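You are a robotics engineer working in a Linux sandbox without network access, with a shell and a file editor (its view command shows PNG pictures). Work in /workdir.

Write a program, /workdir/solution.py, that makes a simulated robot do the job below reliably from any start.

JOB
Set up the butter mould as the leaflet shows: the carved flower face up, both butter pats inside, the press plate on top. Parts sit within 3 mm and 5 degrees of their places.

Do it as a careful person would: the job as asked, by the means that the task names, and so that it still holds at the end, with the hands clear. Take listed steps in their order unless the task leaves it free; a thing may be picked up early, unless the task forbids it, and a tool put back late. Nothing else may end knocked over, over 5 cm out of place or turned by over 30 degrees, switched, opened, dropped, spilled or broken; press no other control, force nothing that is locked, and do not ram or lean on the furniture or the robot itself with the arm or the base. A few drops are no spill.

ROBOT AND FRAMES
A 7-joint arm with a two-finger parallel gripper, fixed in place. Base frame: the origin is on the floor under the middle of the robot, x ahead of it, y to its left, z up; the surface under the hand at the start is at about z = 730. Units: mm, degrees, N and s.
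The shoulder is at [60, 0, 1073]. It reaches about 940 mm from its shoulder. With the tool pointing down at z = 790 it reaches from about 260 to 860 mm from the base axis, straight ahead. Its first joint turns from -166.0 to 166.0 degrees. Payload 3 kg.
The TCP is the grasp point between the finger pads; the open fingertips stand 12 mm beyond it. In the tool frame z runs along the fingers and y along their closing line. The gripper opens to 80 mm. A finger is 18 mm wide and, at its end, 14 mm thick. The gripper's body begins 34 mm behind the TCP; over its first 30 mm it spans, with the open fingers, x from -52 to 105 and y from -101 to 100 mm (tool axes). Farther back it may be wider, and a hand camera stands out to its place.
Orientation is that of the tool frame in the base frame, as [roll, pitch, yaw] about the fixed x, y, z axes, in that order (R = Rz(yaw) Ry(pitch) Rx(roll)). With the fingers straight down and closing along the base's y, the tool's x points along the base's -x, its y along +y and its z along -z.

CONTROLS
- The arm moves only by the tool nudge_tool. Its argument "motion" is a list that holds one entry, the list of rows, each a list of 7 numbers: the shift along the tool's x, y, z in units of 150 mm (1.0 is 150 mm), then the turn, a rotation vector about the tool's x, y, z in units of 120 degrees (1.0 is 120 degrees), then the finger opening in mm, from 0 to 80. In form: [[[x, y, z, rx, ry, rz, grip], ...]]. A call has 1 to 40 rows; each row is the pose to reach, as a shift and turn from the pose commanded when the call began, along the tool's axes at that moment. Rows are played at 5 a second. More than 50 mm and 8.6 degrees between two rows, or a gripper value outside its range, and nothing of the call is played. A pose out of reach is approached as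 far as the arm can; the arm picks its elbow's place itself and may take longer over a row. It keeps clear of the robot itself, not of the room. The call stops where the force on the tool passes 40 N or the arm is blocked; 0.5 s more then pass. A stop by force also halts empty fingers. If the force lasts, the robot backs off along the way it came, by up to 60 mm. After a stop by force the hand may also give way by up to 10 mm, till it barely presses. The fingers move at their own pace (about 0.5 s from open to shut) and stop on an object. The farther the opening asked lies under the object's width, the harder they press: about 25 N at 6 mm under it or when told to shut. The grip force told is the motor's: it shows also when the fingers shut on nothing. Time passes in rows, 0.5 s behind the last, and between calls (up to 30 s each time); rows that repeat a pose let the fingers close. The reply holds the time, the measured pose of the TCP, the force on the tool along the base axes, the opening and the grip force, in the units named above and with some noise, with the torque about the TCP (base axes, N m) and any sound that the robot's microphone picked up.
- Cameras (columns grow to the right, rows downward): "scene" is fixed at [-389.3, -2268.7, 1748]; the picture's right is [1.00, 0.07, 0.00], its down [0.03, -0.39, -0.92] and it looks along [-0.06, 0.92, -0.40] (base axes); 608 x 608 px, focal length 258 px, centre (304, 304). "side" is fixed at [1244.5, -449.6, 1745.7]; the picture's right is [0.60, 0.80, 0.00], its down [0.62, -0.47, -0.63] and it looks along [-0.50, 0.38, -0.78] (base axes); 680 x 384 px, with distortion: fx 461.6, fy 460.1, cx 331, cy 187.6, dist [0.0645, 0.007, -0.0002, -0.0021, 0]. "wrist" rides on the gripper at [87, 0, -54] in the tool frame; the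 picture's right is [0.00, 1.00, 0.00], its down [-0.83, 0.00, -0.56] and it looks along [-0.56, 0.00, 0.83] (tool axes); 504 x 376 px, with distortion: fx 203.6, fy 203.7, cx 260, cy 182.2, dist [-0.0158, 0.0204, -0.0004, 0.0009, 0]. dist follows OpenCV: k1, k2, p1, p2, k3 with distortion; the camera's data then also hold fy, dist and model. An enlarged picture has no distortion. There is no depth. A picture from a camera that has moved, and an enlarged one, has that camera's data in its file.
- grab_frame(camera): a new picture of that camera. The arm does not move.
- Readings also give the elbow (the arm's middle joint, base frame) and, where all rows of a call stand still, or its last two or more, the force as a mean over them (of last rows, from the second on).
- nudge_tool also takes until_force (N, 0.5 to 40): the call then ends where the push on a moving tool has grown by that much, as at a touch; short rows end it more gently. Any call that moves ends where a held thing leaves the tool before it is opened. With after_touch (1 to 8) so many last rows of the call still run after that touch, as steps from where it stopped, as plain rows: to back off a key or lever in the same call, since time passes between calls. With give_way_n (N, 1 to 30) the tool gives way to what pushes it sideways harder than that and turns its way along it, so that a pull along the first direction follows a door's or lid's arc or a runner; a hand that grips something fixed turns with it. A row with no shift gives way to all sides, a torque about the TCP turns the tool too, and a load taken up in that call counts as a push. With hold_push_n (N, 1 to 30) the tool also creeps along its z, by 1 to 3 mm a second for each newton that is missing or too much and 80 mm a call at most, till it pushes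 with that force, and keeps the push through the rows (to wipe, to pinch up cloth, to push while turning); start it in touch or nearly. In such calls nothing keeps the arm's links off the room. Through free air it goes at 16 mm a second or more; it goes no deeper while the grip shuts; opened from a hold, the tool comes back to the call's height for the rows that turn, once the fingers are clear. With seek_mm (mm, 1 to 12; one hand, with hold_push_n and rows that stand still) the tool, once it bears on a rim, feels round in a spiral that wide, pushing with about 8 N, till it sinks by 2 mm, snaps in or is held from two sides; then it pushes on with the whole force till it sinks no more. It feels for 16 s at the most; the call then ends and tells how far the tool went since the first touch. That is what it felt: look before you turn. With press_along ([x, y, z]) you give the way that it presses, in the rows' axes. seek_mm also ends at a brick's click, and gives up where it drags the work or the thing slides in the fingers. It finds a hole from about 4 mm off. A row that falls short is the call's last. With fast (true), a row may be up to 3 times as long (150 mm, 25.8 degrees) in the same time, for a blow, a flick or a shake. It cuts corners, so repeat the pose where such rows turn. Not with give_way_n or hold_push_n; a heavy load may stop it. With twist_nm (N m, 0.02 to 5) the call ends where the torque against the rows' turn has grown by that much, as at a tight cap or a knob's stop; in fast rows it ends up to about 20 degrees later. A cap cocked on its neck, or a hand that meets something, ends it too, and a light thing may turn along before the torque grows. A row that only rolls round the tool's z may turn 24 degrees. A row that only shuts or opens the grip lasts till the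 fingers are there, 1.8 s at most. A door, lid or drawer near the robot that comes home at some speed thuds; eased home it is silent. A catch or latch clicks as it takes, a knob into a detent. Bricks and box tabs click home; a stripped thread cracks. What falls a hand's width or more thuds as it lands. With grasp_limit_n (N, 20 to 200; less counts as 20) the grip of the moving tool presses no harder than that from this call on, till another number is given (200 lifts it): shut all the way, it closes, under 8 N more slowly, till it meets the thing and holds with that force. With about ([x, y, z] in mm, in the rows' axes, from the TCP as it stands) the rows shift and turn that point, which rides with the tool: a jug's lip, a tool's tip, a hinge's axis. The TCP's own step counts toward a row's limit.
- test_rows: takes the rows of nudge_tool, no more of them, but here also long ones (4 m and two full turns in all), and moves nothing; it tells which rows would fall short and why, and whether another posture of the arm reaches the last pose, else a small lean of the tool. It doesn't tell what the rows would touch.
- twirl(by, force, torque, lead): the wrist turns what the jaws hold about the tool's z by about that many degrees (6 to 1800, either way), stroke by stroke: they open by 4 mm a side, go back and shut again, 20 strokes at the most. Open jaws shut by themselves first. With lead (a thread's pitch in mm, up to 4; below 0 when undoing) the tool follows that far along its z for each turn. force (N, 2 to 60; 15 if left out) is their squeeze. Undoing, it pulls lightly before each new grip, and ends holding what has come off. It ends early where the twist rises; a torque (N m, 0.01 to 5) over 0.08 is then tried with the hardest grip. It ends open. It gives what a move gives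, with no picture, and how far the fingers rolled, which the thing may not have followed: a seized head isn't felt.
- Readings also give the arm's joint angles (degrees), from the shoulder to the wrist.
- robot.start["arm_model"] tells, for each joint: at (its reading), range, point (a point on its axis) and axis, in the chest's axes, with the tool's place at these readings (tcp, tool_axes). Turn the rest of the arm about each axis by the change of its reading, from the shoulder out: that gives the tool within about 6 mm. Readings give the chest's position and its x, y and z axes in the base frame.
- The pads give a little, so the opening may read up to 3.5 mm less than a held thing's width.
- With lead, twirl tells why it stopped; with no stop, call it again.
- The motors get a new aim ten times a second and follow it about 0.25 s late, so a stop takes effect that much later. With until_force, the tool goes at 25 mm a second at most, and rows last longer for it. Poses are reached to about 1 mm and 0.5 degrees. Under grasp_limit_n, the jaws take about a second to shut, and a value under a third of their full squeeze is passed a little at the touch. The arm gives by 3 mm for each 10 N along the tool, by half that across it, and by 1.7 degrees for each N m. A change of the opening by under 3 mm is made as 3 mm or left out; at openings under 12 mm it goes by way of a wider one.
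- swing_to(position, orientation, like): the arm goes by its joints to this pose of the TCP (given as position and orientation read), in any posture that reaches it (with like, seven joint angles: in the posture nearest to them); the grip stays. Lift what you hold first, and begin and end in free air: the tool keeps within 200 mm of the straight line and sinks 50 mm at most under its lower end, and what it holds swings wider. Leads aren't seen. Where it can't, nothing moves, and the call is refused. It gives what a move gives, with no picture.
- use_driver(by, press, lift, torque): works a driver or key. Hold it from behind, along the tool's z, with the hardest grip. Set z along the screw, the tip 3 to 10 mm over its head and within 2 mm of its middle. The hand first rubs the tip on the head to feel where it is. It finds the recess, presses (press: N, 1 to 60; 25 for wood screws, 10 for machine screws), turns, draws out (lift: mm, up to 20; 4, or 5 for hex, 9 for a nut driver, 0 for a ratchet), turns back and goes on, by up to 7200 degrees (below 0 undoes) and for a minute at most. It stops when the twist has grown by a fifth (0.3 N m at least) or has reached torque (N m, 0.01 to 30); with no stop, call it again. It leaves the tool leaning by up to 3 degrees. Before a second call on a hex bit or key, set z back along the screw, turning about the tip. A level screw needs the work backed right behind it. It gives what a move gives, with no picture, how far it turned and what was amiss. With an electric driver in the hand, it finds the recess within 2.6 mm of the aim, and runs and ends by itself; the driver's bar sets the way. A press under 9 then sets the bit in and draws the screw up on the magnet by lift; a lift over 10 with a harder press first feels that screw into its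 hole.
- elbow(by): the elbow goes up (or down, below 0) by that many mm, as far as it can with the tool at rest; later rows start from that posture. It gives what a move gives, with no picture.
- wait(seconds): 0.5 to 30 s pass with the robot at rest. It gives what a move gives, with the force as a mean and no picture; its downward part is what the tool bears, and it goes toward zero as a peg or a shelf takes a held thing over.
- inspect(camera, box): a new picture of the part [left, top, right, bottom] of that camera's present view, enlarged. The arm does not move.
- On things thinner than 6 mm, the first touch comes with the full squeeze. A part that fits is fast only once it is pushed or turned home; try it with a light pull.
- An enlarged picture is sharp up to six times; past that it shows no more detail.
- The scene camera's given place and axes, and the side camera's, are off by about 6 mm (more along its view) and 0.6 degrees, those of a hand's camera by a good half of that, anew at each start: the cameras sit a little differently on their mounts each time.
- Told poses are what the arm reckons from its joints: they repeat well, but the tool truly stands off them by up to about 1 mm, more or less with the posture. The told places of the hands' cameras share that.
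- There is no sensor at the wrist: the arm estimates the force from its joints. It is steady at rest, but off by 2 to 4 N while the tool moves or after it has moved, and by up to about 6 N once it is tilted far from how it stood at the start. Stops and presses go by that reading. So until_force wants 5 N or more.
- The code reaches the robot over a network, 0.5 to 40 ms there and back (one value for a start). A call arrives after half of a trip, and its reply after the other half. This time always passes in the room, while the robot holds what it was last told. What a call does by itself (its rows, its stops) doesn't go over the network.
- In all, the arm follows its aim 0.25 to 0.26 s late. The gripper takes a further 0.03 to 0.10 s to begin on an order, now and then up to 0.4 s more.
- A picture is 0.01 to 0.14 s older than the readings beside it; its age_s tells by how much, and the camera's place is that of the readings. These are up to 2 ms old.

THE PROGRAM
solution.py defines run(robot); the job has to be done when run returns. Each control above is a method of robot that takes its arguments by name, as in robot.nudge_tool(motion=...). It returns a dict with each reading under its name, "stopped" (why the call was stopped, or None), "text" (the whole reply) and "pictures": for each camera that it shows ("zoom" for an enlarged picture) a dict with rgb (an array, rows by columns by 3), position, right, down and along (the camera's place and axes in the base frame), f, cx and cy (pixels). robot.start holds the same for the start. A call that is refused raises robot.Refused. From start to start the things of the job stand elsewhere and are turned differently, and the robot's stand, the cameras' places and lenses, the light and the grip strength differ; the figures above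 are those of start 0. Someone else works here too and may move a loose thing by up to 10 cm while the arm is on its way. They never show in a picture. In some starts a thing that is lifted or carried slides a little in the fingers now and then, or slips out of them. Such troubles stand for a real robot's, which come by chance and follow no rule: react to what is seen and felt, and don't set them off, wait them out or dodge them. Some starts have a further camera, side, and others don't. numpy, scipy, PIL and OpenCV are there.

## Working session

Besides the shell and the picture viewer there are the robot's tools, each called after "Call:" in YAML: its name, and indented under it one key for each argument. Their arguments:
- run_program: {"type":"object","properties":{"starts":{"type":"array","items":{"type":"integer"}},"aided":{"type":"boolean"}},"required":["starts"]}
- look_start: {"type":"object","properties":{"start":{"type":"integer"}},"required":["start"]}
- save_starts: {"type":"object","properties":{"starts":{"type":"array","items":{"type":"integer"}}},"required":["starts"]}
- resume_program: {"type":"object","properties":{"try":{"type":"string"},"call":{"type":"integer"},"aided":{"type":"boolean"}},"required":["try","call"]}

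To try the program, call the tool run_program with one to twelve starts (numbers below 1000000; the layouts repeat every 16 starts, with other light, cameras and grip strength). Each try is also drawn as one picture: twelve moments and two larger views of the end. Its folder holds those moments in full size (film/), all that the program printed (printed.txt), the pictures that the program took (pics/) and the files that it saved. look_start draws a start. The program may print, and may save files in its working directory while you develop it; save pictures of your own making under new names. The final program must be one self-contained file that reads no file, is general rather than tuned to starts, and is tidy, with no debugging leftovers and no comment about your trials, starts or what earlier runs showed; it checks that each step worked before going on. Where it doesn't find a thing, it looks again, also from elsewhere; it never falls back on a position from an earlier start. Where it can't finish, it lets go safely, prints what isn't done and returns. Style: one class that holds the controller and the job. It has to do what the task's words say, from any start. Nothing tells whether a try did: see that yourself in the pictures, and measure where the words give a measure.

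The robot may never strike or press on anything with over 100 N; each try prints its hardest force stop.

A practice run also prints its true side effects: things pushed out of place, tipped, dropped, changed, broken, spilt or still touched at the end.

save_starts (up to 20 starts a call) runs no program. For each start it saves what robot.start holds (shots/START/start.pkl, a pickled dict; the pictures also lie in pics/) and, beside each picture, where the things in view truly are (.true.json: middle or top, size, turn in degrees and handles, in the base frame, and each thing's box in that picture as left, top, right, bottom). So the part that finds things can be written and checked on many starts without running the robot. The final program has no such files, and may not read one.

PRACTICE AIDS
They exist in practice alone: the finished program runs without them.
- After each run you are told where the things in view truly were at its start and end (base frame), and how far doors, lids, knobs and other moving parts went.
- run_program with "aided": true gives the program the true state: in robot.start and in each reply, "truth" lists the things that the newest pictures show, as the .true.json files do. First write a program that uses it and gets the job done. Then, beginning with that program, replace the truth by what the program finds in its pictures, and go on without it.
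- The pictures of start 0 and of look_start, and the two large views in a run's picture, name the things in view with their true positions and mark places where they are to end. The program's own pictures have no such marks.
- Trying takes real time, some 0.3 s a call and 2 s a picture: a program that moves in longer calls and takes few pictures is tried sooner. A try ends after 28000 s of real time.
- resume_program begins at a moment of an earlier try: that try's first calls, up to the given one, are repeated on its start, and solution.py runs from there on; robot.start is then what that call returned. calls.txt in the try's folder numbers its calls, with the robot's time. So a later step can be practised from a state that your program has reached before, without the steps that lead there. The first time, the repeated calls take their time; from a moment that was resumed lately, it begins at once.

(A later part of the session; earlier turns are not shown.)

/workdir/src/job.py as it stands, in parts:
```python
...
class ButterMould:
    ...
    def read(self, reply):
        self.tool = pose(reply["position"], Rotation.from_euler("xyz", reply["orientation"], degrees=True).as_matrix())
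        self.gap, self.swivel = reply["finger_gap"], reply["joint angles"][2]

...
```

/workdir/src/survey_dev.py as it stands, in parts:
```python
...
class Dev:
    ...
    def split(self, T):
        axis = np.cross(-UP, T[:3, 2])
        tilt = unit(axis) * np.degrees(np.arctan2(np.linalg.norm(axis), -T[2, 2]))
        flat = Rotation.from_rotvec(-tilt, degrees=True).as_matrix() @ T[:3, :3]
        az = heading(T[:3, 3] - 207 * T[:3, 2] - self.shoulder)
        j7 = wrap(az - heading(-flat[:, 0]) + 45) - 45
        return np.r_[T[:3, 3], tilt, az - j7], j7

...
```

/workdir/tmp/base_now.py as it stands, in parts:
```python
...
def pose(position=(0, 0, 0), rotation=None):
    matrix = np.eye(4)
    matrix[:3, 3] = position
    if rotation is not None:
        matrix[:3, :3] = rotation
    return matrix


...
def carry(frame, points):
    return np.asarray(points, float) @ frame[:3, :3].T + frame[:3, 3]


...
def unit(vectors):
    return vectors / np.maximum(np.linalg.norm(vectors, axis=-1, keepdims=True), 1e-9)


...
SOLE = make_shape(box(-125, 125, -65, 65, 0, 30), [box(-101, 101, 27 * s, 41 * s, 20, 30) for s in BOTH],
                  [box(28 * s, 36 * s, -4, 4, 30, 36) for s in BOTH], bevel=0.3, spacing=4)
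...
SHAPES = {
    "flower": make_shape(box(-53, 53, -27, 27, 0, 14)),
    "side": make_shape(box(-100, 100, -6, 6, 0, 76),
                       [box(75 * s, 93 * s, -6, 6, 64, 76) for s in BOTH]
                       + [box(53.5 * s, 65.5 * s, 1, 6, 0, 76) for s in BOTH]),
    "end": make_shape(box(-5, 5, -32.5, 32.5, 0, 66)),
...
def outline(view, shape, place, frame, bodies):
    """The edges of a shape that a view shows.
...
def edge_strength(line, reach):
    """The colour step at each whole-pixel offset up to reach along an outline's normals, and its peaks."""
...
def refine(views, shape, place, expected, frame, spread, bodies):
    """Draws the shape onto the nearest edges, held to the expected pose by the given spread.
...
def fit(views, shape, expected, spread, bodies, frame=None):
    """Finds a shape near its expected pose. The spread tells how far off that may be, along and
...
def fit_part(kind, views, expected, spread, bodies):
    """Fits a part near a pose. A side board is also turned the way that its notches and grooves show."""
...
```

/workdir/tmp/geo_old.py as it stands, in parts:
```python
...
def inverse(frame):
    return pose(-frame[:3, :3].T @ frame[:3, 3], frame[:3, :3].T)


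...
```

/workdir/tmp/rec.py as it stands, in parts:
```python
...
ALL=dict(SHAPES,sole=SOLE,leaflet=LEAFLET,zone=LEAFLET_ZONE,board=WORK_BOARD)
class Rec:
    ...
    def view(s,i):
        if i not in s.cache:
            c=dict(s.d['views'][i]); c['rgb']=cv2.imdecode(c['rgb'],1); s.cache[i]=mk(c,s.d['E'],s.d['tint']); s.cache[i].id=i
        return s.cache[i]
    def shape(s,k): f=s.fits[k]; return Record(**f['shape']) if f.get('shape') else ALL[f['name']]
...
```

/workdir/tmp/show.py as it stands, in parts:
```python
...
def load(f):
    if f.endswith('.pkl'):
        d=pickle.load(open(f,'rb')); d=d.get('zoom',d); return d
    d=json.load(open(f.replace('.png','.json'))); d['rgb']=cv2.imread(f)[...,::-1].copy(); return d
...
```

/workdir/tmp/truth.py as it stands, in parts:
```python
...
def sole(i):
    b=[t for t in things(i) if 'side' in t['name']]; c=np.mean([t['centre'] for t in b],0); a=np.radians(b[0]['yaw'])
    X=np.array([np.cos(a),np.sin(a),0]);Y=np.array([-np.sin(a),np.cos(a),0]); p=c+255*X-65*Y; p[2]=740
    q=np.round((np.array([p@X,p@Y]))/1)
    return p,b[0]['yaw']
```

```bash
cd /workdir && cat > tmp/t68.py <<'EOF'
import pickle,numpy as np
np.set_printoptions(precision=2,suppress=True,linewidth=200)
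rows=pickle.load(open('/workdir/tmp/press.pkl','rb'))
def reg(title,y,cols):
    Y=np.concatenate([y(r) for r in rows]); A=np.vstack([np.array([c(r) for c in cols.values()]).T for r in rows])
    c,*_=np.linalg.lstsq(A,Y,rcond=None); res=(Y-A@c).reshape(-1,2); se=np.sqrt(np.diag(np.linalg.inv(A.T@A)))*res.std()
    print(title,'rms before',np.sqrt((Y**2).mean()).round(2),'after',res.std(0),'max',np.sort(np.linalg.norm(res,axis=1))[-3:],{k:(round(a,2),round(b,2)) for k,a,b in zip(cols,c,se)})
tx=lambda r:r['R'][0]; ty=lambda r:r['R'][1]; out=lambda r:r['out']; seat=lambda r:r['seat'][:2]
mx=lambda r:np.array([1.,0]); my=lambda r:np.array([0,1.])
def gripdrift(r):
    g=r['grips'][-1]-r['grips'][-2]; s=np.sign(np.cos(np.radians(r['low'][5]))); return -s*g[:2]
def grip1(r):
    g=r['grips'][-2]-r['plan']; s=np.sign(np.cos(np.radians(r['low'][5]))); return -s*g[:2]
fin=lambda r:r['fin']
reg('fin',fin,dict(tx=tx,ty=ty,out=out))
reg('fin',fin,dict(tx=tx,out=out))
reg('fin',fin,dict(tx=tx,out=out,seat=seat))
reg('fin',fin,dict(tx=tx,out=out,mx=mx,my=my))
reg('fin',fin,dict(tx=tx,ty=ty,out=out,seat=seat,drift=gripdrift,g1=grip1))
reg('fin',fin,dict(tx=tx,ty=ty,out=out,mx=mx,my=my,seat=seat,drift=gripdrift,g1=grip1))
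reg('fin-low',lambda r:r['fin']-r['low'][:2],dict(tx=tx,ty=ty,out=out))
reg('fin-low',lambda r:r['fin']-r['low'][:2],dict(tx=tx,ty=ty,out=out,drift=gripdrift,g1=grip1))
reg('low-seat',lambda r:r['low'][:2]-r['seat'][:2],dict(tx=tx,ty=ty,out=out))
reg('seat',seat,dict(tx=tx,ty=ty,out=out))
reg('drift',gripdrift,dict(tx=tx,ty=ty,out=out))
reg('g1',grip1,dict(tx=tx,ty=ty,out=out))
EOF
python3 tmp/t68.py
```

```text
fin rms before 1.09 after [0.63 0.72] max [1.54 1.57 1.76] {'tx': (np.float64(-1.51), np.float64(0.21)), 'ty': (np.float64(0.36), np.float64(0.15)), 'out': (np.float64(-0.86), np.float64(0.22))}
fin rms before 1.09 after [0.66 0.78] max [1.63 1.67 1.81] {'tx': (np.float64(-1.69), np.float64(0.2)), 'out': (np.float64(-1.11), np.float64(0.2))}
fin rms before 1.09 after [0.66 0.78] max [1.63 1.67 1.81] {'tx': (np.float64(-1.7), np.float64(0.21)), 'out': (np.float64(-1.11), np.float64(0.21)), 'seat': (np.float64(-0.01), np.float64(0.27))}
fin rms before 1.09 after [0.65 0.78] max [1.57 1.66 1.81] {'tx': (np.float64(-1.61), np.float64(0.25)), 'out': (np.float64(-1.47), np.float64(1.51)), 'mx': (np.float64(-0.15), np.float64(0.3)), 'my': (np.float64(0.41), np.float64(1.56))}
fin rms before 1.09 after [0.65 0.69] max [1.47 1.53 1.78] {'tx': (np.float64(-1.37), np.float64(0.23)), 'ty': (np.float64(0.3), np.float64(0.15)), 'out': (np.float64(-0.86), np.float64(0.23)), 'seat': (np.float64(0.05), np.float64(0.25)), 'drift': (np.float64(0.21), np.float64(0.24)), 'g1': (np.float64(-0.13), np.float64(0.14))}
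fin rms before 1.09 after [0.64 0.66] max [1.48 1.53 1.8 ] {'tx': (np.float64(-1.55), np.float64(0.29)), 'ty': (np.float64(0.72), np.float64(0.26)), 'out': (np.float64(-2.22), np.float64(1.38)), 'mx': (np.float64(0.26), np.float64(0.34)), 'my': (np.float64(1.55), np.float64(1.44)), 'seat': (np.float64(-0.19), np.float64(0.28)), 'drift': (np.float64(0.19), np.float64(0.23)), 'g1': (np.float64(-0.04), np.float64(0.15))}
fin-low rms before 1.14 after [0.62 0.63] max [1.26 1.43 2.09] {'tx': (np.float64(-1.49), np.float64(0.19)), 'ty': (np.float64(0.37), np.float64(0.13)), 'out': (np.float64(-0.35), np.float64(0.2))}
fin-low rms before 1.14 after [0.58 0.63] max [1.24 1.53 1.81] {'tx': (np.float64(-1.45), np.float64(0.2)), 'ty': (np.float64(0.32), np.float64(0.13)), 'out': (np.float64(-0.45), np.float64(0.2)), 'drift': (np.float64(-0.15), np.float64(0.21)), 'g1': (np.float64(-0.27), np.float64(0.13))}
low-seat rms before 0.75 after [0.44 0.46] max [0.95 0.97 0.98] {'tx': (np.float64(0.27), np.float64(0.14)), 'ty': (np.float64(0.03), np.float64(0.1)), 'out': (np.float64(-0.63), np.float64(0.14))}
seat rms before 0.45 after [0.25 0.42] max [0.51 0.73 1.98] {'tx': (np.float64(-0.29), np.float64(0.11)), 'ty': (np.float64(-0.05), np.float64(0.08)), 'out': (np.float64(0.12), np.float64(0.11))}
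drift rms before 0.45 after [0.38 0.42] max [0.99 1.06 1.45] {'tx': (np.float64(-0.36), np.float64(0.12)), 'ty': (np.float64(0.11), np.float64(0.09)), 'out': (np.float64(-0.18), np.float64(0.13))}
g1 rms before 0.79 after [0.67 0.64] max [1.69 1.82 2.04] {'tx': (np.float64(0.36), np.float64(0.2)), 'ty': (np.float64(-0.27), np.float64(0.14)), 'out': (np.float64(-0.28), np.float64(0.21))}
```

```bash
cd /workdir && cat >> tmp/t68.py <<'EOF'
reg('fin+creep',lambda r:r['fin']+1.3*r['out'],dict(tx=tx))
reg('fin+creep',lambda r:r['fin']+1.3*r['out'],dict(tx=tx,ty=ty))
EOF
python3 tmp/t68.py | tail -2
cat > tmp/t69.py <<'EOF'
import sys,glob,os,re
sys.argv=sys.argv[:1]
exec(open('/workdir/tmp/rec.py').read().split("if __name__")[0])
SE={'flower':[(0,0,37)],'side':[(0,34,58),(0,-34,58)],'end':[(59.5,0,63),(-59.5,0,63)],'clamp':[(84,0,86),(-84,0,86)],'pat':[(26.5,0,65),(-26.5,0,65)],'press':[(0,0,95)]}
rows=[]
for d in sorted(glob.glob('/workdir/runs/04[24]*')):
    name=os.path.basename(d); r=Rec(name); done={}
    for k,f in enumerate(r.fits):
        if f['name'] not in SE or len(f['views'])!=3 or f['views'][1]-f['views'][0]!=2 or tuple(f['spread'])!=(2,2,1.5,2,2,2): continue
        bodies=r.bodies(k); sole=[b for b in bodies if b.name=='sole'][0]; shape=SHAPES[f['name']]
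        views=[r.view(i) for i in f['views']]
        key=tuple(f['views'])
        if key not in done:
            others=[b for b in bodies if b is not sole]+[Record(shape=shape,pose=f['expected'])]; done[key]=[]
            for v in views:
                seen=fit([v],SOLE,sole.pose,(1,1,1,.2,.2,.2),others); done[key].append(seen.support)
                if seen.support>0.7: v.camera=sole.pose@inverse(seen.pose)@v.camera
        p=fit_part(f['name'],views,f['expected'],(2,2,1.5,2,2,2),bodies)
        o=[]
        for q in (f['pose'],p.pose):
            m=carry(inverse(sole.pose)@q,shape.middle); o.append(min((m-s for s in SE[f['name']]),key=np.linalg.norm))
        rows.append(dict(name=name,k=k,kind=f['name'],old=o[0],new=o[1],s=(f['support'],p.support),sole=done[key],view=key[0],tool=inverse(sole.pose)@r.d['views'][key[0]-2]['tool'],out=unit(-(inverse(sole.pose)@[60,0,0,1])[:2]),side=np.sign(m[0])))
    r.cache={}
    print(name,len(rows),flush=True)
pickle.dump(rows,open('/workdir/tmp/checks.pkl','wb'))
EOF
export OMP_NUM_THREADS=1; time python3 tmp/t69.py | tail -1
```

```text
fin+creep rms before 1.49 after [0.68 0.77] max [1.73 1.75 2.03] {'tx': (np.float64(-1.83), np.float64(0.14))}
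fin+creep rms before 1.49 after [0.65 0.73] max [1.62 1.66 2.18] {'tx': (np.float64(-1.83), np.float64(0.13)), 'ty': (np.float64(0.22), np.float64(0.13))}
044_start4015 574
real	1m25.679s
user	1m22.996s
sys	0m0.424s
```

```bash
cd /workdir && cat > tmp/t70.py <<'EOF'
import pickle,numpy as np
np.set_printoptions(precision=2,suppress=True,linewidth=200)
rows=pickle.load(open('/workdir/tmp/checks.pkl','rb'))
s=np.array([x for r in rows for x in r['sole']]); print('sole support pct',np.percentile(s,[0,2,10,50]))
for kind in ('flower','side','end','clamp','pat','press'):
    R=[r for r in rows if r['kind']==kind and r['s'][0]>0.7 and np.linalg.norm(r['old'])<6]
    for w in ('old','new'):
        a=np.array([r[w] for r in R]); d=np.linalg.norm(a*(1,1,.6),axis=1)
        print(kind,w,len(R),'mean',a.mean(0),'std',a.std(0),'dist pct',np.percentile(d,[50,90,97,100]),'support',np.mean([r['s'][w=='new'] for r in R]).round(3))
seen=set(); P=[]
for r in rows:
    if r['kind']=='pat' and (r['name'],r['side']) not in seen and r['s'][0]>0.7:
        seen.add((r['name'],r['side'])); t=r['tool'][:2,0]/np.linalg.norm(r['tool'][:2,0]); P.append((r,t))
        print(r['name'],r['side'],r['old'],r['new'],'tx',t)
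EOF
python3 tmp/t70.py
```

```text
sole support pct [0.67 0.72 0.77 0.95]
flower old 16 mean [-0.24 -0.01  0.57] std [0.36 0.38 0.2 ] dist pct [0.64 0.87 1.03 1.16] support 0.949
flower new 16 mean [-0.23 -0.01  0.71] std [0.36 0.39 0.22] dist pct [0.68 0.92 1.1  1.23] support 0.946
side old 121 mean [0.03 0.13 0.1 ] std [0.32 0.46 0.19] dist pct [0.48 0.87 1.17 1.33] support 0.918
side new 121 mean [-0.14  0.21 -0.19] std [0.46 0.51 0.35] dist pct [0.7  1.07 1.29 1.44] support 0.895
end old 196 mean [-0.13 -0.23  0.93] std [0.69 0.87 0.81] dist pct [1.26 1.84 2.11 2.43] support 0.912
end new 196 mean [-0.18 -0.39  0.98] std [0.75 0.8  0.76] dist pct [1.24 1.96 2.43 2.76] support 0.911
clamp old 164 mean [-0.46  0.    0.15] std [0.5  0.41 0.56] dist pct [0.64 1.36 1.62 2.13] support 0.953
clamp new 164 mean [-0.56 -0.13  0.02] std [0.75 0.6  0.62] dist pct [0.95 1.9  2.31 3.28] support 0.947
pat old 57 mean [-0.33  0.58  0.43] std [0.69 0.74 0.24] dist pct [1.08 2.01 2.09 2.16] support 0.922
pat new 57 mean [-0.57  0.39  0.09] std [0.76 0.79 0.36] dist pct [1.08 1.9  2.45 2.65] support 0.919
press old 18 mean [-0.3   0.12  0.25] std [0.97 1.07 0.24] dist pct [1.52 1.96 2.03 2.09] support 0.957
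press new 18 mean [-0.69 -0.02 -0.38] std [0.99 1.14 0.36] dist pct [1.62 2.33 2.48 2.54] support 0.949
042_start4001 1.0 [-0.77  0.63  0.55] [-0.93  0.54  0.17] tx [ 0. -1.]
042_start4001 -1.0 [-0.6   0.35  0.61] [-0.7   0.16  0.27] tx [1. 0.]
042_start4002 1.0 [-0.23  0.58  0.03] [-0.69  0.28 -0.24] tx [-0. -1.]
042_start4002 -1.0 [0.38 0.75 0.28] [ 0.12  0.47 -0.04] tx [ 0. -1.]
042_start4003 1.0 [-7.93  0.75  0.85] [-8.02  0.68  0.28] tx [0.89 0.46]
042_start4003 -1.0 [0.12 0.36 0.41] [ 0.24  0.27 -0.21] tx [ 1. -0.]
042_start4004 1.0 [-0.79  0.67  0.09] [-1.29  0.58 -0.1 ] tx [-0. -1.]
042_start4004 -1.0 [0.1  0.15 0.51] [-0.32 -0.12  0.03] tx [ 0. -1.]
042_start4005 -1.0 [0.38 0.55 0.03] [ 0.26  0.41 -0.27] tx [ 0. -1.]
042_start4005 1.0 [-0.01  0.52 -0.2 ] [-0.28  0.19 -0.26] tx [-0. -1.]
042_start4010 1.0 [-0.41  0.75  0.6 ] [-0.59  0.64 -0.1 ] tx [-0. -1.]
042_start4010 -1.0 [0.03 0.78 0.48] [-0.09  0.65 -0.1 ] tx [ 0. -1.]
042_start4011 1.0 [-0.01  1.55  0.16] [-0.55  1.46 -0.12] tx [ 0. -1.]
042_start4011 -1.0 [-1.92  0.52  0.49] [-2.11  0.45 -0.14] tx [1. 0.]
042_start4014 1.0 [-1.62 -1.23  0.62] [-1.88 -1.71  0.68] tx [-0. -1.]
042_start4014 -1.0 [-1.43  0.32  0.86] [-1.79 -0.32  1.12] tx [ 1. -0.]
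044_start4000 1.0 [-1.13 -0.59  0.37] [-1.48 -0.78 -0.13] tx [-0. -1.]
044_start4000 -1.0 [0.22 1.14 0.38] [ 0.02  0.98 -0.1 ] tx [ 0. -1.]
044_start4006 1.0 [-0.89  1.1   0.5 ] [-0.96  0.93  0.04] tx [-0. -1.]
044_start4006 -1.0 [-1.02  0.22  0.51] [-0.87  0.01  0.18] tx [1. 0.]
044_start4007 -1.0 [0.62 0.72 0.96] [0.58 0.19 0.93] tx [ 0. -1.]
044_start4007 1.0 [-0.25  0.29  0.52] [-0.58 -0.13  0.5 ] tx [ 0.01 -1.  ]
044_start4008 -1.0 [0.63 1.96 0.52] [0.38 1.64 0.41] tx [-0. -1.]
044_start4008 1.0 [-0.94  0.45  0.67] [-1.55  0.39  0.26] tx [-0. -1.]
044_start4009 -1.0 [0.49 1.15 0.26] [0.62 0.91 0.12] tx [ 0. -1.]
044_start4009 1.0 [-0.71 -0.3   0.08] [-0.96 -0.51 -0.03] tx [ 0. -1.]
044_start4012 1.0 [-0.51  1.    0.38] [-0.85  1.12 -0.21] tx [-0.01 -1.  ]
044_start4012 -1.0 [0.   1.02 0.44] [-0.14  0.93 -0.03] tx [-0. -1.]
044_start4013 1.0 [-1.19  0.89  0.49] [-1.66  0.88 -0.17] tx [ 0. -1.]
044_start4013 -1.0 [0.37 0.98 0.48] [-0.12  0.96 -0.01] tx [-0. -1.]
044_start4015 -1.0 [0.37 1.11 0.58] [0.19 0.52 1.09] tx [ 0. -1.]
044_start4015 1.0 [-0.32  0.72  0.3 ] [-0.72  0.33  0.25] tx [ 0. -1.]
```

```bash
cd /workdir && ls start0 start0/pics; python3 - <<'EOF'
import json,glob
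for f in glob.glob('/workdir/start0/pics/*.json'):
    d=json.load(open(f)); print(f,list(d.keys()))
f=sorted(glob.glob('/workdir/shots/0/pics/*.true.json'))[0]; d=json.load(open(f)); print(d.keys())
for t in d['things'][:14]: print({k:v for k,v in t.items() if k!='box'})
EOF
```

```text
start0:
pics

start0/pics:
000_scene.json
000_scene.png
000_side.json
000_side.png
000_wrist.json
000_wrist.png
/workdir/start0/pics/000_wrist.json ['position', 'right', 'down', 'along', 'f', 'cx', 'cy', 'fy', 'dist', 'model', 'age_s']
/workdir/start0/pics/000_scene.json ['position', 'right', 'down', 'along', 'f', 'cx', 'cy', 'age_s']
/workdir/start0/pics/000_side.json ['position', 'right', 'down', 'along', 'f', 'cx', 'cy', 'fy', 'dist', 'model', 'age_s']
dict_keys(['time_s', 'things'])
{'name': 'carved flower plate', 'centre': [855.0, -140.0, 747.0], 'size': [106.0, 54.0, 14.0], 'yaw': 170.0, 'tilt': 0, 'foot_top_z': [740.0, 754.0]}
{'name': 'grooved side board', 'centre': [787.0, 295.0, 780.0], 'size': [200.0, 12.0, 76.0], 'yaw': -90.0, 'tilt': 0, 'foot_top_z': [742.0, 818.0]}
{'name': 'dark end board', 'centre': [685.0, 358.0, 775.0], 'size': [10.0, 65.0, 66.0], 'yaw': -90.0, 'tilt': 0, 'foot_top_z': [742.0, 808.0]}
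{'name': 'red clamp', 'centre': [591.0, -194.0, 756.0], 'size': [16.0, 106.0, 52.0], 'yaw': 22.0, 'tilt': 0, 'foot_top_z': [730.0, 782.0]}
{'name': 'butter pat', 'centre': [663.0, -246.0, 761.0], 'size': [49.0, 50.0, 42.0], 'yaw': -107.0, 'tilt': 0, 'foot_top_z': [740.0, 782.0]}
{'name': 'grooved side board', 'centre': [843.0, 295.0, 780.0], 'size': [200.0, 12.0, 76.0], 'yaw': -90.0, 'tilt': 0, 'foot_top_z': [742.0, 818.0]}
{'name': 'dark end board', 'centre': [685.0, 302.0, 775.0], 'size': [10.0, 65.0, 66.0], 'yaw': -90.0, 'tilt': 0, 'foot_top_z': [742.0, 808.0]}
{'name': 'red clamp', 'centre': [669.0, -343.0, 761.0], 'size': [16.0, 106.0, 52.0], 'yaw': -132.0, 'tilt': 6, 'foot_top_z': [730.0, 793.0]}
{'name': 'butter pat', 'centre': [750.0, -144.0, 761.0], 'size': [49.0, 50.0, 42.0], 'yaw': -141.0, 'tilt': 0, 'foot_top_z': [740.0, 782.0]}
{'name': 'knobbed press plate', 'centre': [824.0, -301.0, 767.0], 'size': [106.0, 54.0, 54.0], 'yaw': -14.0, 'tilt': 0, 'foot_top_z': [740.0, 794.0]}
```

View /workdir/runs/044_start4013/film.png

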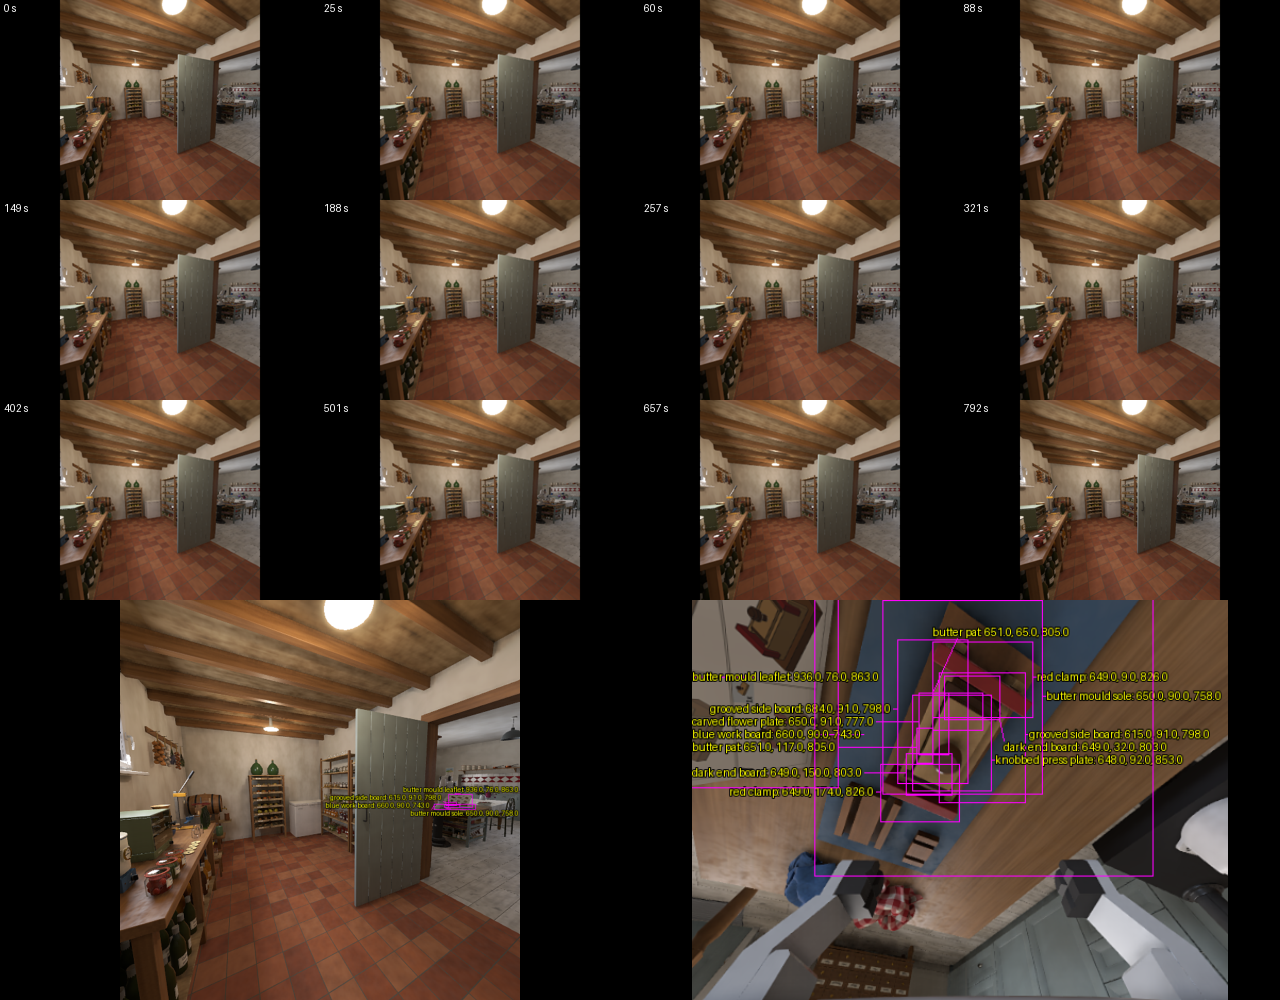

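```bash
cd /workdir && sed -n 1,168p src/fit.py
```

```text
# ---------------------------------------------------------------- the hand

def hand_boxes(gap, lens):
    """The hand in the tool frame, for a finger opening and the camera's place."""
    half = gap / 2
    boxes = [box(-18, 18, -101, 101, -46, -34), box(-23, 23, -101, 101, -75, -46),
             box(-33, 33, -101, 101, -112, -75), box(-55, 55, -70, 70, -260, -112),
             box(-52, -30, -16, 16, -82, -46), box(23, 80, -6, 6, -102, -68)]
    for s in BOTH:
        boxes += [box(-9, 9, s * half, s * (half + 14), -7, 12),
                  box(-10, 10, s * (half + 6), s * (half + 19), -15, -7),
                  box(-11, 11, s * (half + 10), s * (half + 25), -34, -15)]
    return np.array([*boxes, box(-13, 21, -13, 13, -30, 6) + lens])


# ---------------------------------------------------------------- fitting shapes to pictures

def project(view, points):
    seen = carry(inverse(view.camera), points)
    return view.centre + view.f * seen[..., :2] / np.maximum(seen[..., 2:], 1.0)


def sample(image, pixels):
    """The image's values at a 2-D array of pixels; zero outside the picture."""
    pixels = pixels.astype(np.float32)
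    return cv2.remap(image, pixels[..., 0], pixels[..., 1], cv2.INTER_LINEAR)


def values_at(view, image, points):
    """An image's values at points that its view shows."""
    columns, rows = np.rint(project(view, points)).astype(int).T
    return image[rows, columns]


def likeness(tints, colour):
    """How well each tint fits a colour, from 0 to 1."""
    return np.exp(-0.5 * np.square((tints - np.clip(tints, *colour)) / (0.03, 0.06, 0.08)).sum(-1)).astype(np.float32)


def visible(view, points, bodies):
    """Tells which points the view shows, given the bodies that may hide them."""
    pixels = project(view, points)
    shown = ((pixels > 6) & (pixels < np.array(view.image.shape[1::-1]) - 7)).all(1)
    for body in [*bodies, view.hand]:
        back = inverse(body.pose)
        eye, hidden = carry(back, view.camera[:3, 3]), np.flatnonzero(shown)
        for boxes in (body.shape.bounds[None], body.shape.boxes):
            if len(hidden):
                enter, leave = ray_spans(eye, carry(back, points[hidden]) - eye, boxes)
                hidden = hidden[((enter < leave) & (enter < 1) & (leave > 0)).any(1)]
        shown[hidden] = False
    return shown


def outline(view, shape, place, frame, bodies):
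    """The edges of a shape that a view shows.

    For each edge point: its pixel, the outward normal there, how far it moves along that normal
    for a step of the shape in the given frame, the pixels per mm, and how much it counts.
    """
    corner, along, face1, face2 = shape.edges.transpose(1, 0, 2)
    outward = unit(face1 + face2)
    core = corner - shape.bevel * (face1 + face2)
    sight = unit(carry(inverse(place), view.camera[:3, 3]) - core)
    facing = np.array([(sight * face1).sum(1), (sight * face2).sum(1)])
    rim = facing.min(0) < 0.05
    grazing = unit(np.cross(along, sight))
    grazing *= np.sign((grazing * outward).sum(1))[:, None]
    points = carry(place, core + shape.bevel * np.where(rim[:, None], grazing, outward))
    keep = (facing.max(0) > 0.08) & (np.abs((sight * along).sum(1)) < 0.97) & (rim | (shape.bevel < 2))
    keep[keep] = visible(view, carry(place, (corner + 0.5 * outward)[keep]),
                         [*bodies, Record(shape=shape, pose=place)])
    points, to_camera = points[keep], view.camera[:3, :3]
    seen = carry(inverse(view.camera), points)
    along = along[keep] @ place[:3, :3].T @ to_camera
    tangent = unit(along[:, :2] - seen[:, :2] / seen[:, 2:] * along[:, 2:])
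    normal = np.c_[-tangent[:, 1], tangent[:, 0]]
    scale = view.f / seen[:, 2]
    pull = np.c_[normal, -(normal * seen[:, :2]).sum(1) / seen[:, 2]] @ to_camera.T * scale[:, None]
    sign = np.where((pull @ place[:3, :3] * outward[keep]).sum(1) < 0, -1.0, 1.0)[:, None]
    pull = sign * pull @ frame[:3, :3]
    slope = np.c_[pull, np.radians(np.cross(carry(inverse(frame), points), pull))]
    lit = ((np.array([face1, face2]) @ place[2, :3] > 0.6) & (facing > 0.08)).any(0)
    return Record(view=view, pixels=project(view, points), normal=sign * normal, slope=slope, scale=scale,
                  weight=np.select([lit & rim, lit, rim], [1.0, 0.7, 0.5], 0.25)[keep])


def outlines(views, shape, place, frame, bodies):
    lines = [outline(view, shape, place, frame, bodies) for view in views]
    return [line for line in lines if len(line.pixels) > 2]


def edge_strength(line, reach):
    """The colour step at each whole-pixel offset up to reach along an outline's normals, and its peaks."""
    offsets = np.arange(-reach - 1, reach + 2.0)[None, :, None] * line.normal[:, None]
    aside = line.normal[:, None, ::-1] * [-1, 1]
    limit = np.array(line.view.image.shape[1::-1]) - 1
    colours = sum(sample(line.view.image, np.clip(line.pixels[:, None] + offsets + k * aside, 0, limit))
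                  for k in (-2, 0, 2)) / 3
    level = gaussian_filter1d(colours, 6, axis=1)[:, 1:-1] + 20
    strength = np.linalg.norm((colours[:, 2:] - colours[:, :-2]) / level, axis=-1) / 2
    peak = strength >= maximum_filter1d(strength, 3, axis=1)
    peak[:, [0, -1]] = False
    return strength, peak * strength ** 2 / (strength ** 2 + 0.02 ** 2)


def search(views, shape, place, frame, spread, bodies, rounds=(3000, 1200, 600, 600, 400, 400)):
    """Tries many steps of the given spread; returns the pose whose edges meet the most, and its score."""
    random = np.random.default_rng(0)
    lines = outlines(views, shape, place, frame, bodies)
    if not lines:
        return place, 0.0
    slope = np.vstack([line.slope for line in lines]).astype(np.float32)
    scale = np.median(np.concatenate([line.scale for line in lines]))
    weight = np.concatenate([line.weight for line in lines])
    reach = int(np.clip(3 * np.linalg.norm(slope * spread, axis=1).max(), 6, 90))
    peaks = np.vstack([edge_strength(line, reach)[1] for line in lines])
    peaks = np.pad(peaks - 0.5 * gaussian_filter1d(peaks, 4 * scale, axis=1), ((0, 0), (1, 1)))
    mean, cover = np.zeros(6), np.diag(np.square(spread))
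    for count in rounds:
        width = np.sqrt(np.median((slope @ cover * slope).sum(1)))
        blur = max(0.3 * width, 0.4 * scale, 1.0)
        field = np.minimum(gaussian_filter1d(peaks, blur, axis=1) * blur * 2.5, 1.0)
        steps = random.multivariate_normal(mean, cover, count)
        index = np.clip(np.rint(steps.astype(np.float32) @ slope.T).astype(int) + reach + 1, 0, 2 * reach + 2)
        met = field[np.arange(len(slope)), index] @ weight / (weight.sum() + 4)
        score = met - 0.004 * ((steps / spread) ** 2).sum(1)
        best = steps[np.argsort(-score)[:25]]
        mean, cover = best[:8].mean(0), np.cov(best.T) + 0.1 * cover
    return frame @ from_step(best[0]) @ inverse(frame) @ place, score.max()


def refine(views, shape, place, expected, frame, spread, bodies):
    """Draws the shape onto the nearest edges, held to the expected pose by the given spread.

    Returns a body, with the share of its outline that lies on edges, the mean distance that is left
    to them and the fit's information matrix.
    """
    support, error, points, information = 0.0, 1.0, 0, np.zeros((6, 6))
    hold = 1 / np.square(spread)
    for window in (1.5, 1.0, 0.7, 0.6):
        information, pull, hits = np.zeros((6, 6)), np.zeros(6), []
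        for line in outlines(views, shape, place, frame, bodies):
            width = np.maximum(window * line.scale, 1.2)
            reach = int(2 * width.max() + 2)
            strength, peaks = edge_strength(line, reach)
            offsets = np.arange(-reach, reach + 1)
            choice = peaks * np.sqrt(strength) * np.exp(-0.5 * (offsets / width[:, None]) ** 2)
            rows, at = np.arange(len(choice)), choice.argmax(1).clip(1, 2 * reach - 1)
            before, here, after = (strength[rows, at + k] for k in (-1, 0, 1))
            curve = np.minimum(2 * (before + after - 2 * here), -1e-6)
            offset = offsets[at] + np.clip((before - after) / curve, -0.5, 0.5)
            weight = line.weight * peaks[rows, at] / (1 + (offset / width) ** 2) ** 2 / (0.36 * (1 + line.scale ** 2))
            information += line.slope.T @ (line.slope * weight[:, None])
            pull += line.slope.T @ (weight * offset)
            hits.append([peaks[rows, at] * (np.abs(offset) < 1.3 * width), line.weight,
                         np.minimum(np.abs(offset) / line.scale, 1), line.weight * line.scale * peaks[rows, at] + 1e-9])
        if not hits:
            break
        hit, counts, miss, sharpness = np.hstack(hits)
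        support, error, points = np.average(hit, weights=counts), np.average(miss, weights=sharpness), len(hit)
        strayed = to_step(inverse(frame) @ place @ inverse(expected) @ frame)
        step = np.linalg.solve(information + np.diag(hold), pull - hold * strayed)
        place = frame @ from_step(step) @ inverse(frame) @ place
    return Record(shape=shape, pose=place, support=support, error=error, points=points, information=information)
```

```bash
cd /workdir && cat > tmp/t71.py <<'EOF'
# signed offsets (mm, outward) of the side board's upright edges, by their place along the board
import sys,glob,os,re,collections
sys.argv=sys.argv[:1]
exec(open('/workdir/tmp/rec.py').read().split("if __name__")[0])
S=SHAPES['side']; res=collections.defaultdict(list)
E=S.edges
groups={}
for x in (100,93,75,65.5,53.5):
    for along,name in ((2,'up'),(1,'across')):
        m=(np.abs(np.abs(E[:,0,0])-x)<.01)&(np.abs(E[:,1,along])>.9)&(E[:,0,2]>60)
        if m.any(): groups[x,name]=Record(**dict(vars(S),edges=E[m]))
for d in sorted(glob.glob('/workdir/runs/04[24]*')):
    r=Rec(os.path.basename(d))
    for k,f in enumerate(r.fits):
        if f['name']!='side' or f['support']<0.9 or len(f['views'])>3: continue
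        if any(n=='clamp' and p[2,3]>790 for n,p in f['bodies']): continue
        for i in f['views']:
            v=r.view(i); B=r.bodies(k)
            q=refine([v],S,f['pose'],f['pose'],f['pose']@pose(S.middle),np.array([1,1,1,.5,.5,.5]),B)
            if q.support<.9: continue
            for key,g in groups.items():
                l=outline(v,g,q.pose,q.pose,B)
                if len(l.pixels)<2: continue
                ok=np.abs(l.slope[:,0])>0.75*l.scale
                reach=int(2.5*l.scale.max())+2; st,pk=edge_strength(l,reach); off=np.arange(-reach,reach+1)
                at=(pk*np.sqrt(st)*np.exp(-.5*(off/(1.5*l.scale[:,None]))**2)).argmax(1).clip(1,2*reach-1); rows=np.arange(len(at))
                b,h,a=(st[rows,at+j] for j in(-1,0,1)); o=off[at]+np.clip((b-a)/np.minimum(2*(b+a-2*h),-1e-6),-.5,.5)
                res[key]+=list((o/np.abs(l.slope[:,0]).clip(.1))[ok&(pk[rows,at]>.8)])
    r.cache={}
for key,a in sorted(res.items()): print(key,len(a),np.percentile(a,[25,50,75]))
EOF
export OMP_NUM_THREADS=1; time python3 tmp/t71.py
```

```text
(53.5, 'across') 3492 [0.02 0.16 0.36]
(53.5, 'up') 1243 [-0.12  0.1   0.21]
(65.5, 'across') 3498 [0.1  0.73 1.08]
(65.5, 'up') 708 [-0.26  0.41  0.85]
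(75, 'across') 3771 [-0.45 -0.24 -0.07]
(75, 'up') 1670 [-0.76 -0.46 -0.14]
(93, 'across') 3151 [0.15 0.78 1.34]
(93, 'up') 2588 [0.48 0.99 1.23]
(100, 'across') 3063 [0.13 0.25 0.4 ]
(100, 'up') 2204 [0.01 0.13 0.25]
real	0m34.828s
user	0m33.608s
sys	0m0.569s
```

```bash
cd /workdir && sed -e "s/^S=SHAPES\['side'\];/S=make_shape(box(-100, 100, -6, 6, 0, 76),[box(74.5 * s, 91.5 * s, -6, 6, 64, 76) for s in BOTH]+ [box(53.5 * s, 64.5 * s, 1, 6, 0, 76) for s in BOTH]);/" -e "s/(100,93,75,65.5,53.5)/(100,91.5,74.5,64.5,53.5)/" tmp/t71.py > tmp/t72.py; export OMP_NUM_THREADS=1; python3 tmp/t72.py; grep -n "59\.5\|84\b\|65\.5\|93 \*\|75 \*" src/geo.py src/fit.py src/plan.py src/job.py
```

```text
(53.5, 'across') 3746 [-0.08  0.04  0.17]
(53.5, 'up') 1319 [-0.14 -0.03  0.12]
(64.5, 'across') 3555 [-0.07  0.08  0.26]
(64.5, 'up') 681 [-0.22  0.05  0.21]
(74.5, 'across') 4002 [-0.12 -0.04  0.08]
(74.5, 'up') 1752 [-0.43 -0.18  0.05]
(91.5, 'across') 3502 [-0.1   0.08  0.38]
(91.5, 'up') 2668 [-0.71 -0.19  0.02]
(100, 'across') 3287 [-0.03  0.05  0.13]
(100, 'up') 2296 [-0.07  0.02  0.1 ]
src/geo.py:211:                       [box(75 * s, 93 * s, -6, 6, 64, 76) for s in BOTH]
src/geo.py:212:                       + [box(53.5 * s, 65.5 * s, 1, 6, 0, 76) for s in BOTH]),
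src/job.py:9:    "end": [shift(59.5 * s, 0, 30) for s in BOTH],
src/job.py:10:    "clamp": [shift(84 * s, 0, 60) for s in BOTH],
src/job.py:547:        along = [STEPS[kind][seat][0, 3]] if kind in ("end", "clamp") else [-59.5, 59.5]
src/job.py:592:        if not self.confirm(part, views, (4, 4, 2, 3, 3, 3)) or part.support < 0.75 * before:
```

```bash
cd /workdir && cat > tmp/t73.py <<'EOF'
# signed offsets (mm, outward) of a shape's edges in fits over several views
import sys,glob,os,re,collections
NAME=sys.argv[1]; NV=int(sys.argv[2]); EXPR=sys.argv[3] if len(sys.argv)>3 else None
sys.argv=sys.argv[:1]
exec(open('/workdir/tmp/rec.py').read().split("if __name__")[0])
S=eval(EXPR) if EXPR else ALL[NAME]; res=collections.defaultdict(list); E=S.edges
keys=[('xyz'[np.abs(e[1]).argmax()],*np.round(np.where(np.abs(e[1])>.9,0,np.r_[np.abs(e[0,:2]),e[0,2]]),1)) for e in E]
groups={k:Record(**dict(vars(S),edges=E[[j==k for j in keys]])) for k in set(keys)}
for d in sorted(glob.glob('/workdir/runs/04[24]*')):
    r=Rec(os.path.basename(d))
    for k,f in enumerate(r.fits):
        if f['name']!=NAME or f['support']<0.85 or (len(f['views'])<NV if NV>1 else len(f['views'])>1): continue
        V=[r.view(i) for i in f['views']]; B=r.bodies(k)
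        q=refine(V,S,f['pose'],f['pose'],f['pose']@pose(S.middle),np.array([1,1,1,.5,.5,.5]),B)
        for v in V:
            for key,g in groups.items():
                l=outline(v,g,q.pose,q.pose,B)
                if len(l.pixels)<2: continue
                reach=int(2.5*l.scale.max())+2; st,pk=edge_strength(l,reach); off=np.arange(-reach,reach+1)
                at=(pk*np.sqrt(st)*np.exp(-.5*(off/(1.5*l.scale[:,None]))**2)).argmax(1).clip(1,2*reach-1); rows=np.arange(len(at))
                b,h,a=(st[rows,at+j] for j in(-1,0,1)); o=off[at]+np.clip((b-a)/np.minimum(2*(b+a-2*h),-1e-6),-.5,.5)
                res[key]+=list((o/l.scale)[pk[rows,at]>.8])
    r.cache={}
print(NAME,NV)
for key,a in sorted(res.items()):
    if len(a)>50: print(' ',key[0],*map(float,key[1:]),len(a),np.percentile(a,[25,50,75]))
EOF
export OMP_NUM_THREADS=1; (python3 tmp/t73.py sole 1; python3 tmp/t73.py press 3) > tmp/o1.txt & (python3 tmp/t73.py clamp 3;  python3 tmp/t73.py press 1; python3 tmp/t73.py flower 3) > tmp/o2.txt; wait; cat tmp/o1.txt tmp/o2.txt
```

```text
sole 1
  x 0.0 27.0 30.0 8312 [0.25 0.43 0.63]
  x 0.0 41.0 30.0 8288 [0.16 0.41 0.67]
  x 0.0 65.0 0.0 1281 [-0.45 -0.14  0.29]
  x 0.0 65.0 30.0 8041 [-0.08  0.05  0.19]
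  y 101.0 0.0 30.0 1211 [-0.11  0.35  0.88]
  y 125.0 0.0 0.0 746 [-0.27  0.04  0.84]
  y 125.0 0.0 30.0 6354 [-0.04  0.06  0.2 ]
  z 125.0 65.0 0.0 741 [-0.79 -0.15  0.46]
press 3
  x 0.0 27.0 2.0 7333 [-0.04  0.2   0.49]
  x 0.0 27.0 16.0 18952 [-0.1   0.14  0.39]
  y 53.0 0.0 2.0 3705 [-0.39  0.1   0.5 ]
  y 53.0 0.0 16.0 10670 [-0.08  0.13  0.4 ]
  z 53.0 27.0 0.0 3031 [-0.99 -0.38  0.26]
clamp 3
  x 0.0 41.0 0.0 981 [-0.75 -0.25  0.19]
  x 0.0 53.0 0.0 2724 [-0.52 -0.23  0.06]
  x 0.0 53.0 52.0 8991 [-0.42 -0.1   0.16]
  y 8.0 0.0 0.0 3776 [-0.55 -0.18  0.18]
  y 8.0 0.0 24.0 22207 [-0.28 -0.1   0.06]
  y 8.0 0.0 52.0 77046 [-0.46 -0.03  0.27]
  z 8.0 41.0 0.0 10719 [-0.41  0.11  0.75]
  z 8.0 53.0 0.0 38001 [-0.43 -0.12  0.18]
press 1
  x 0.0 27.0 2.0 3692 [0.06 0.14 0.26]
  x 0.0 27.0 16.0 6992 [-0.05  0.02  0.1 ]
  y 53.0 0.0 2.0 688 [0.01 0.07 0.16]
  y 53.0 0.0 16.0 4347 [-0.07 -0.    0.06]
  z 53.0 27.0 0.0 1336 [-0.81 -0.48 -0.15]
flower 3
  x 0.0 27.0 0.0 21854 [-0.12  0.06  0.31]
  x 0.0 27.0 14.0 30471 [-0.07  0.1   0.33]
  y 53.0 0.0 0.0 12646 [-0.09  0.23  0.53]
  y 53.0 0.0 14.0 16214 [-0.05  0.23  0.52]
  z 53.0 27.0 0.0 7278 [-1.05 -0.27  0.26]
```

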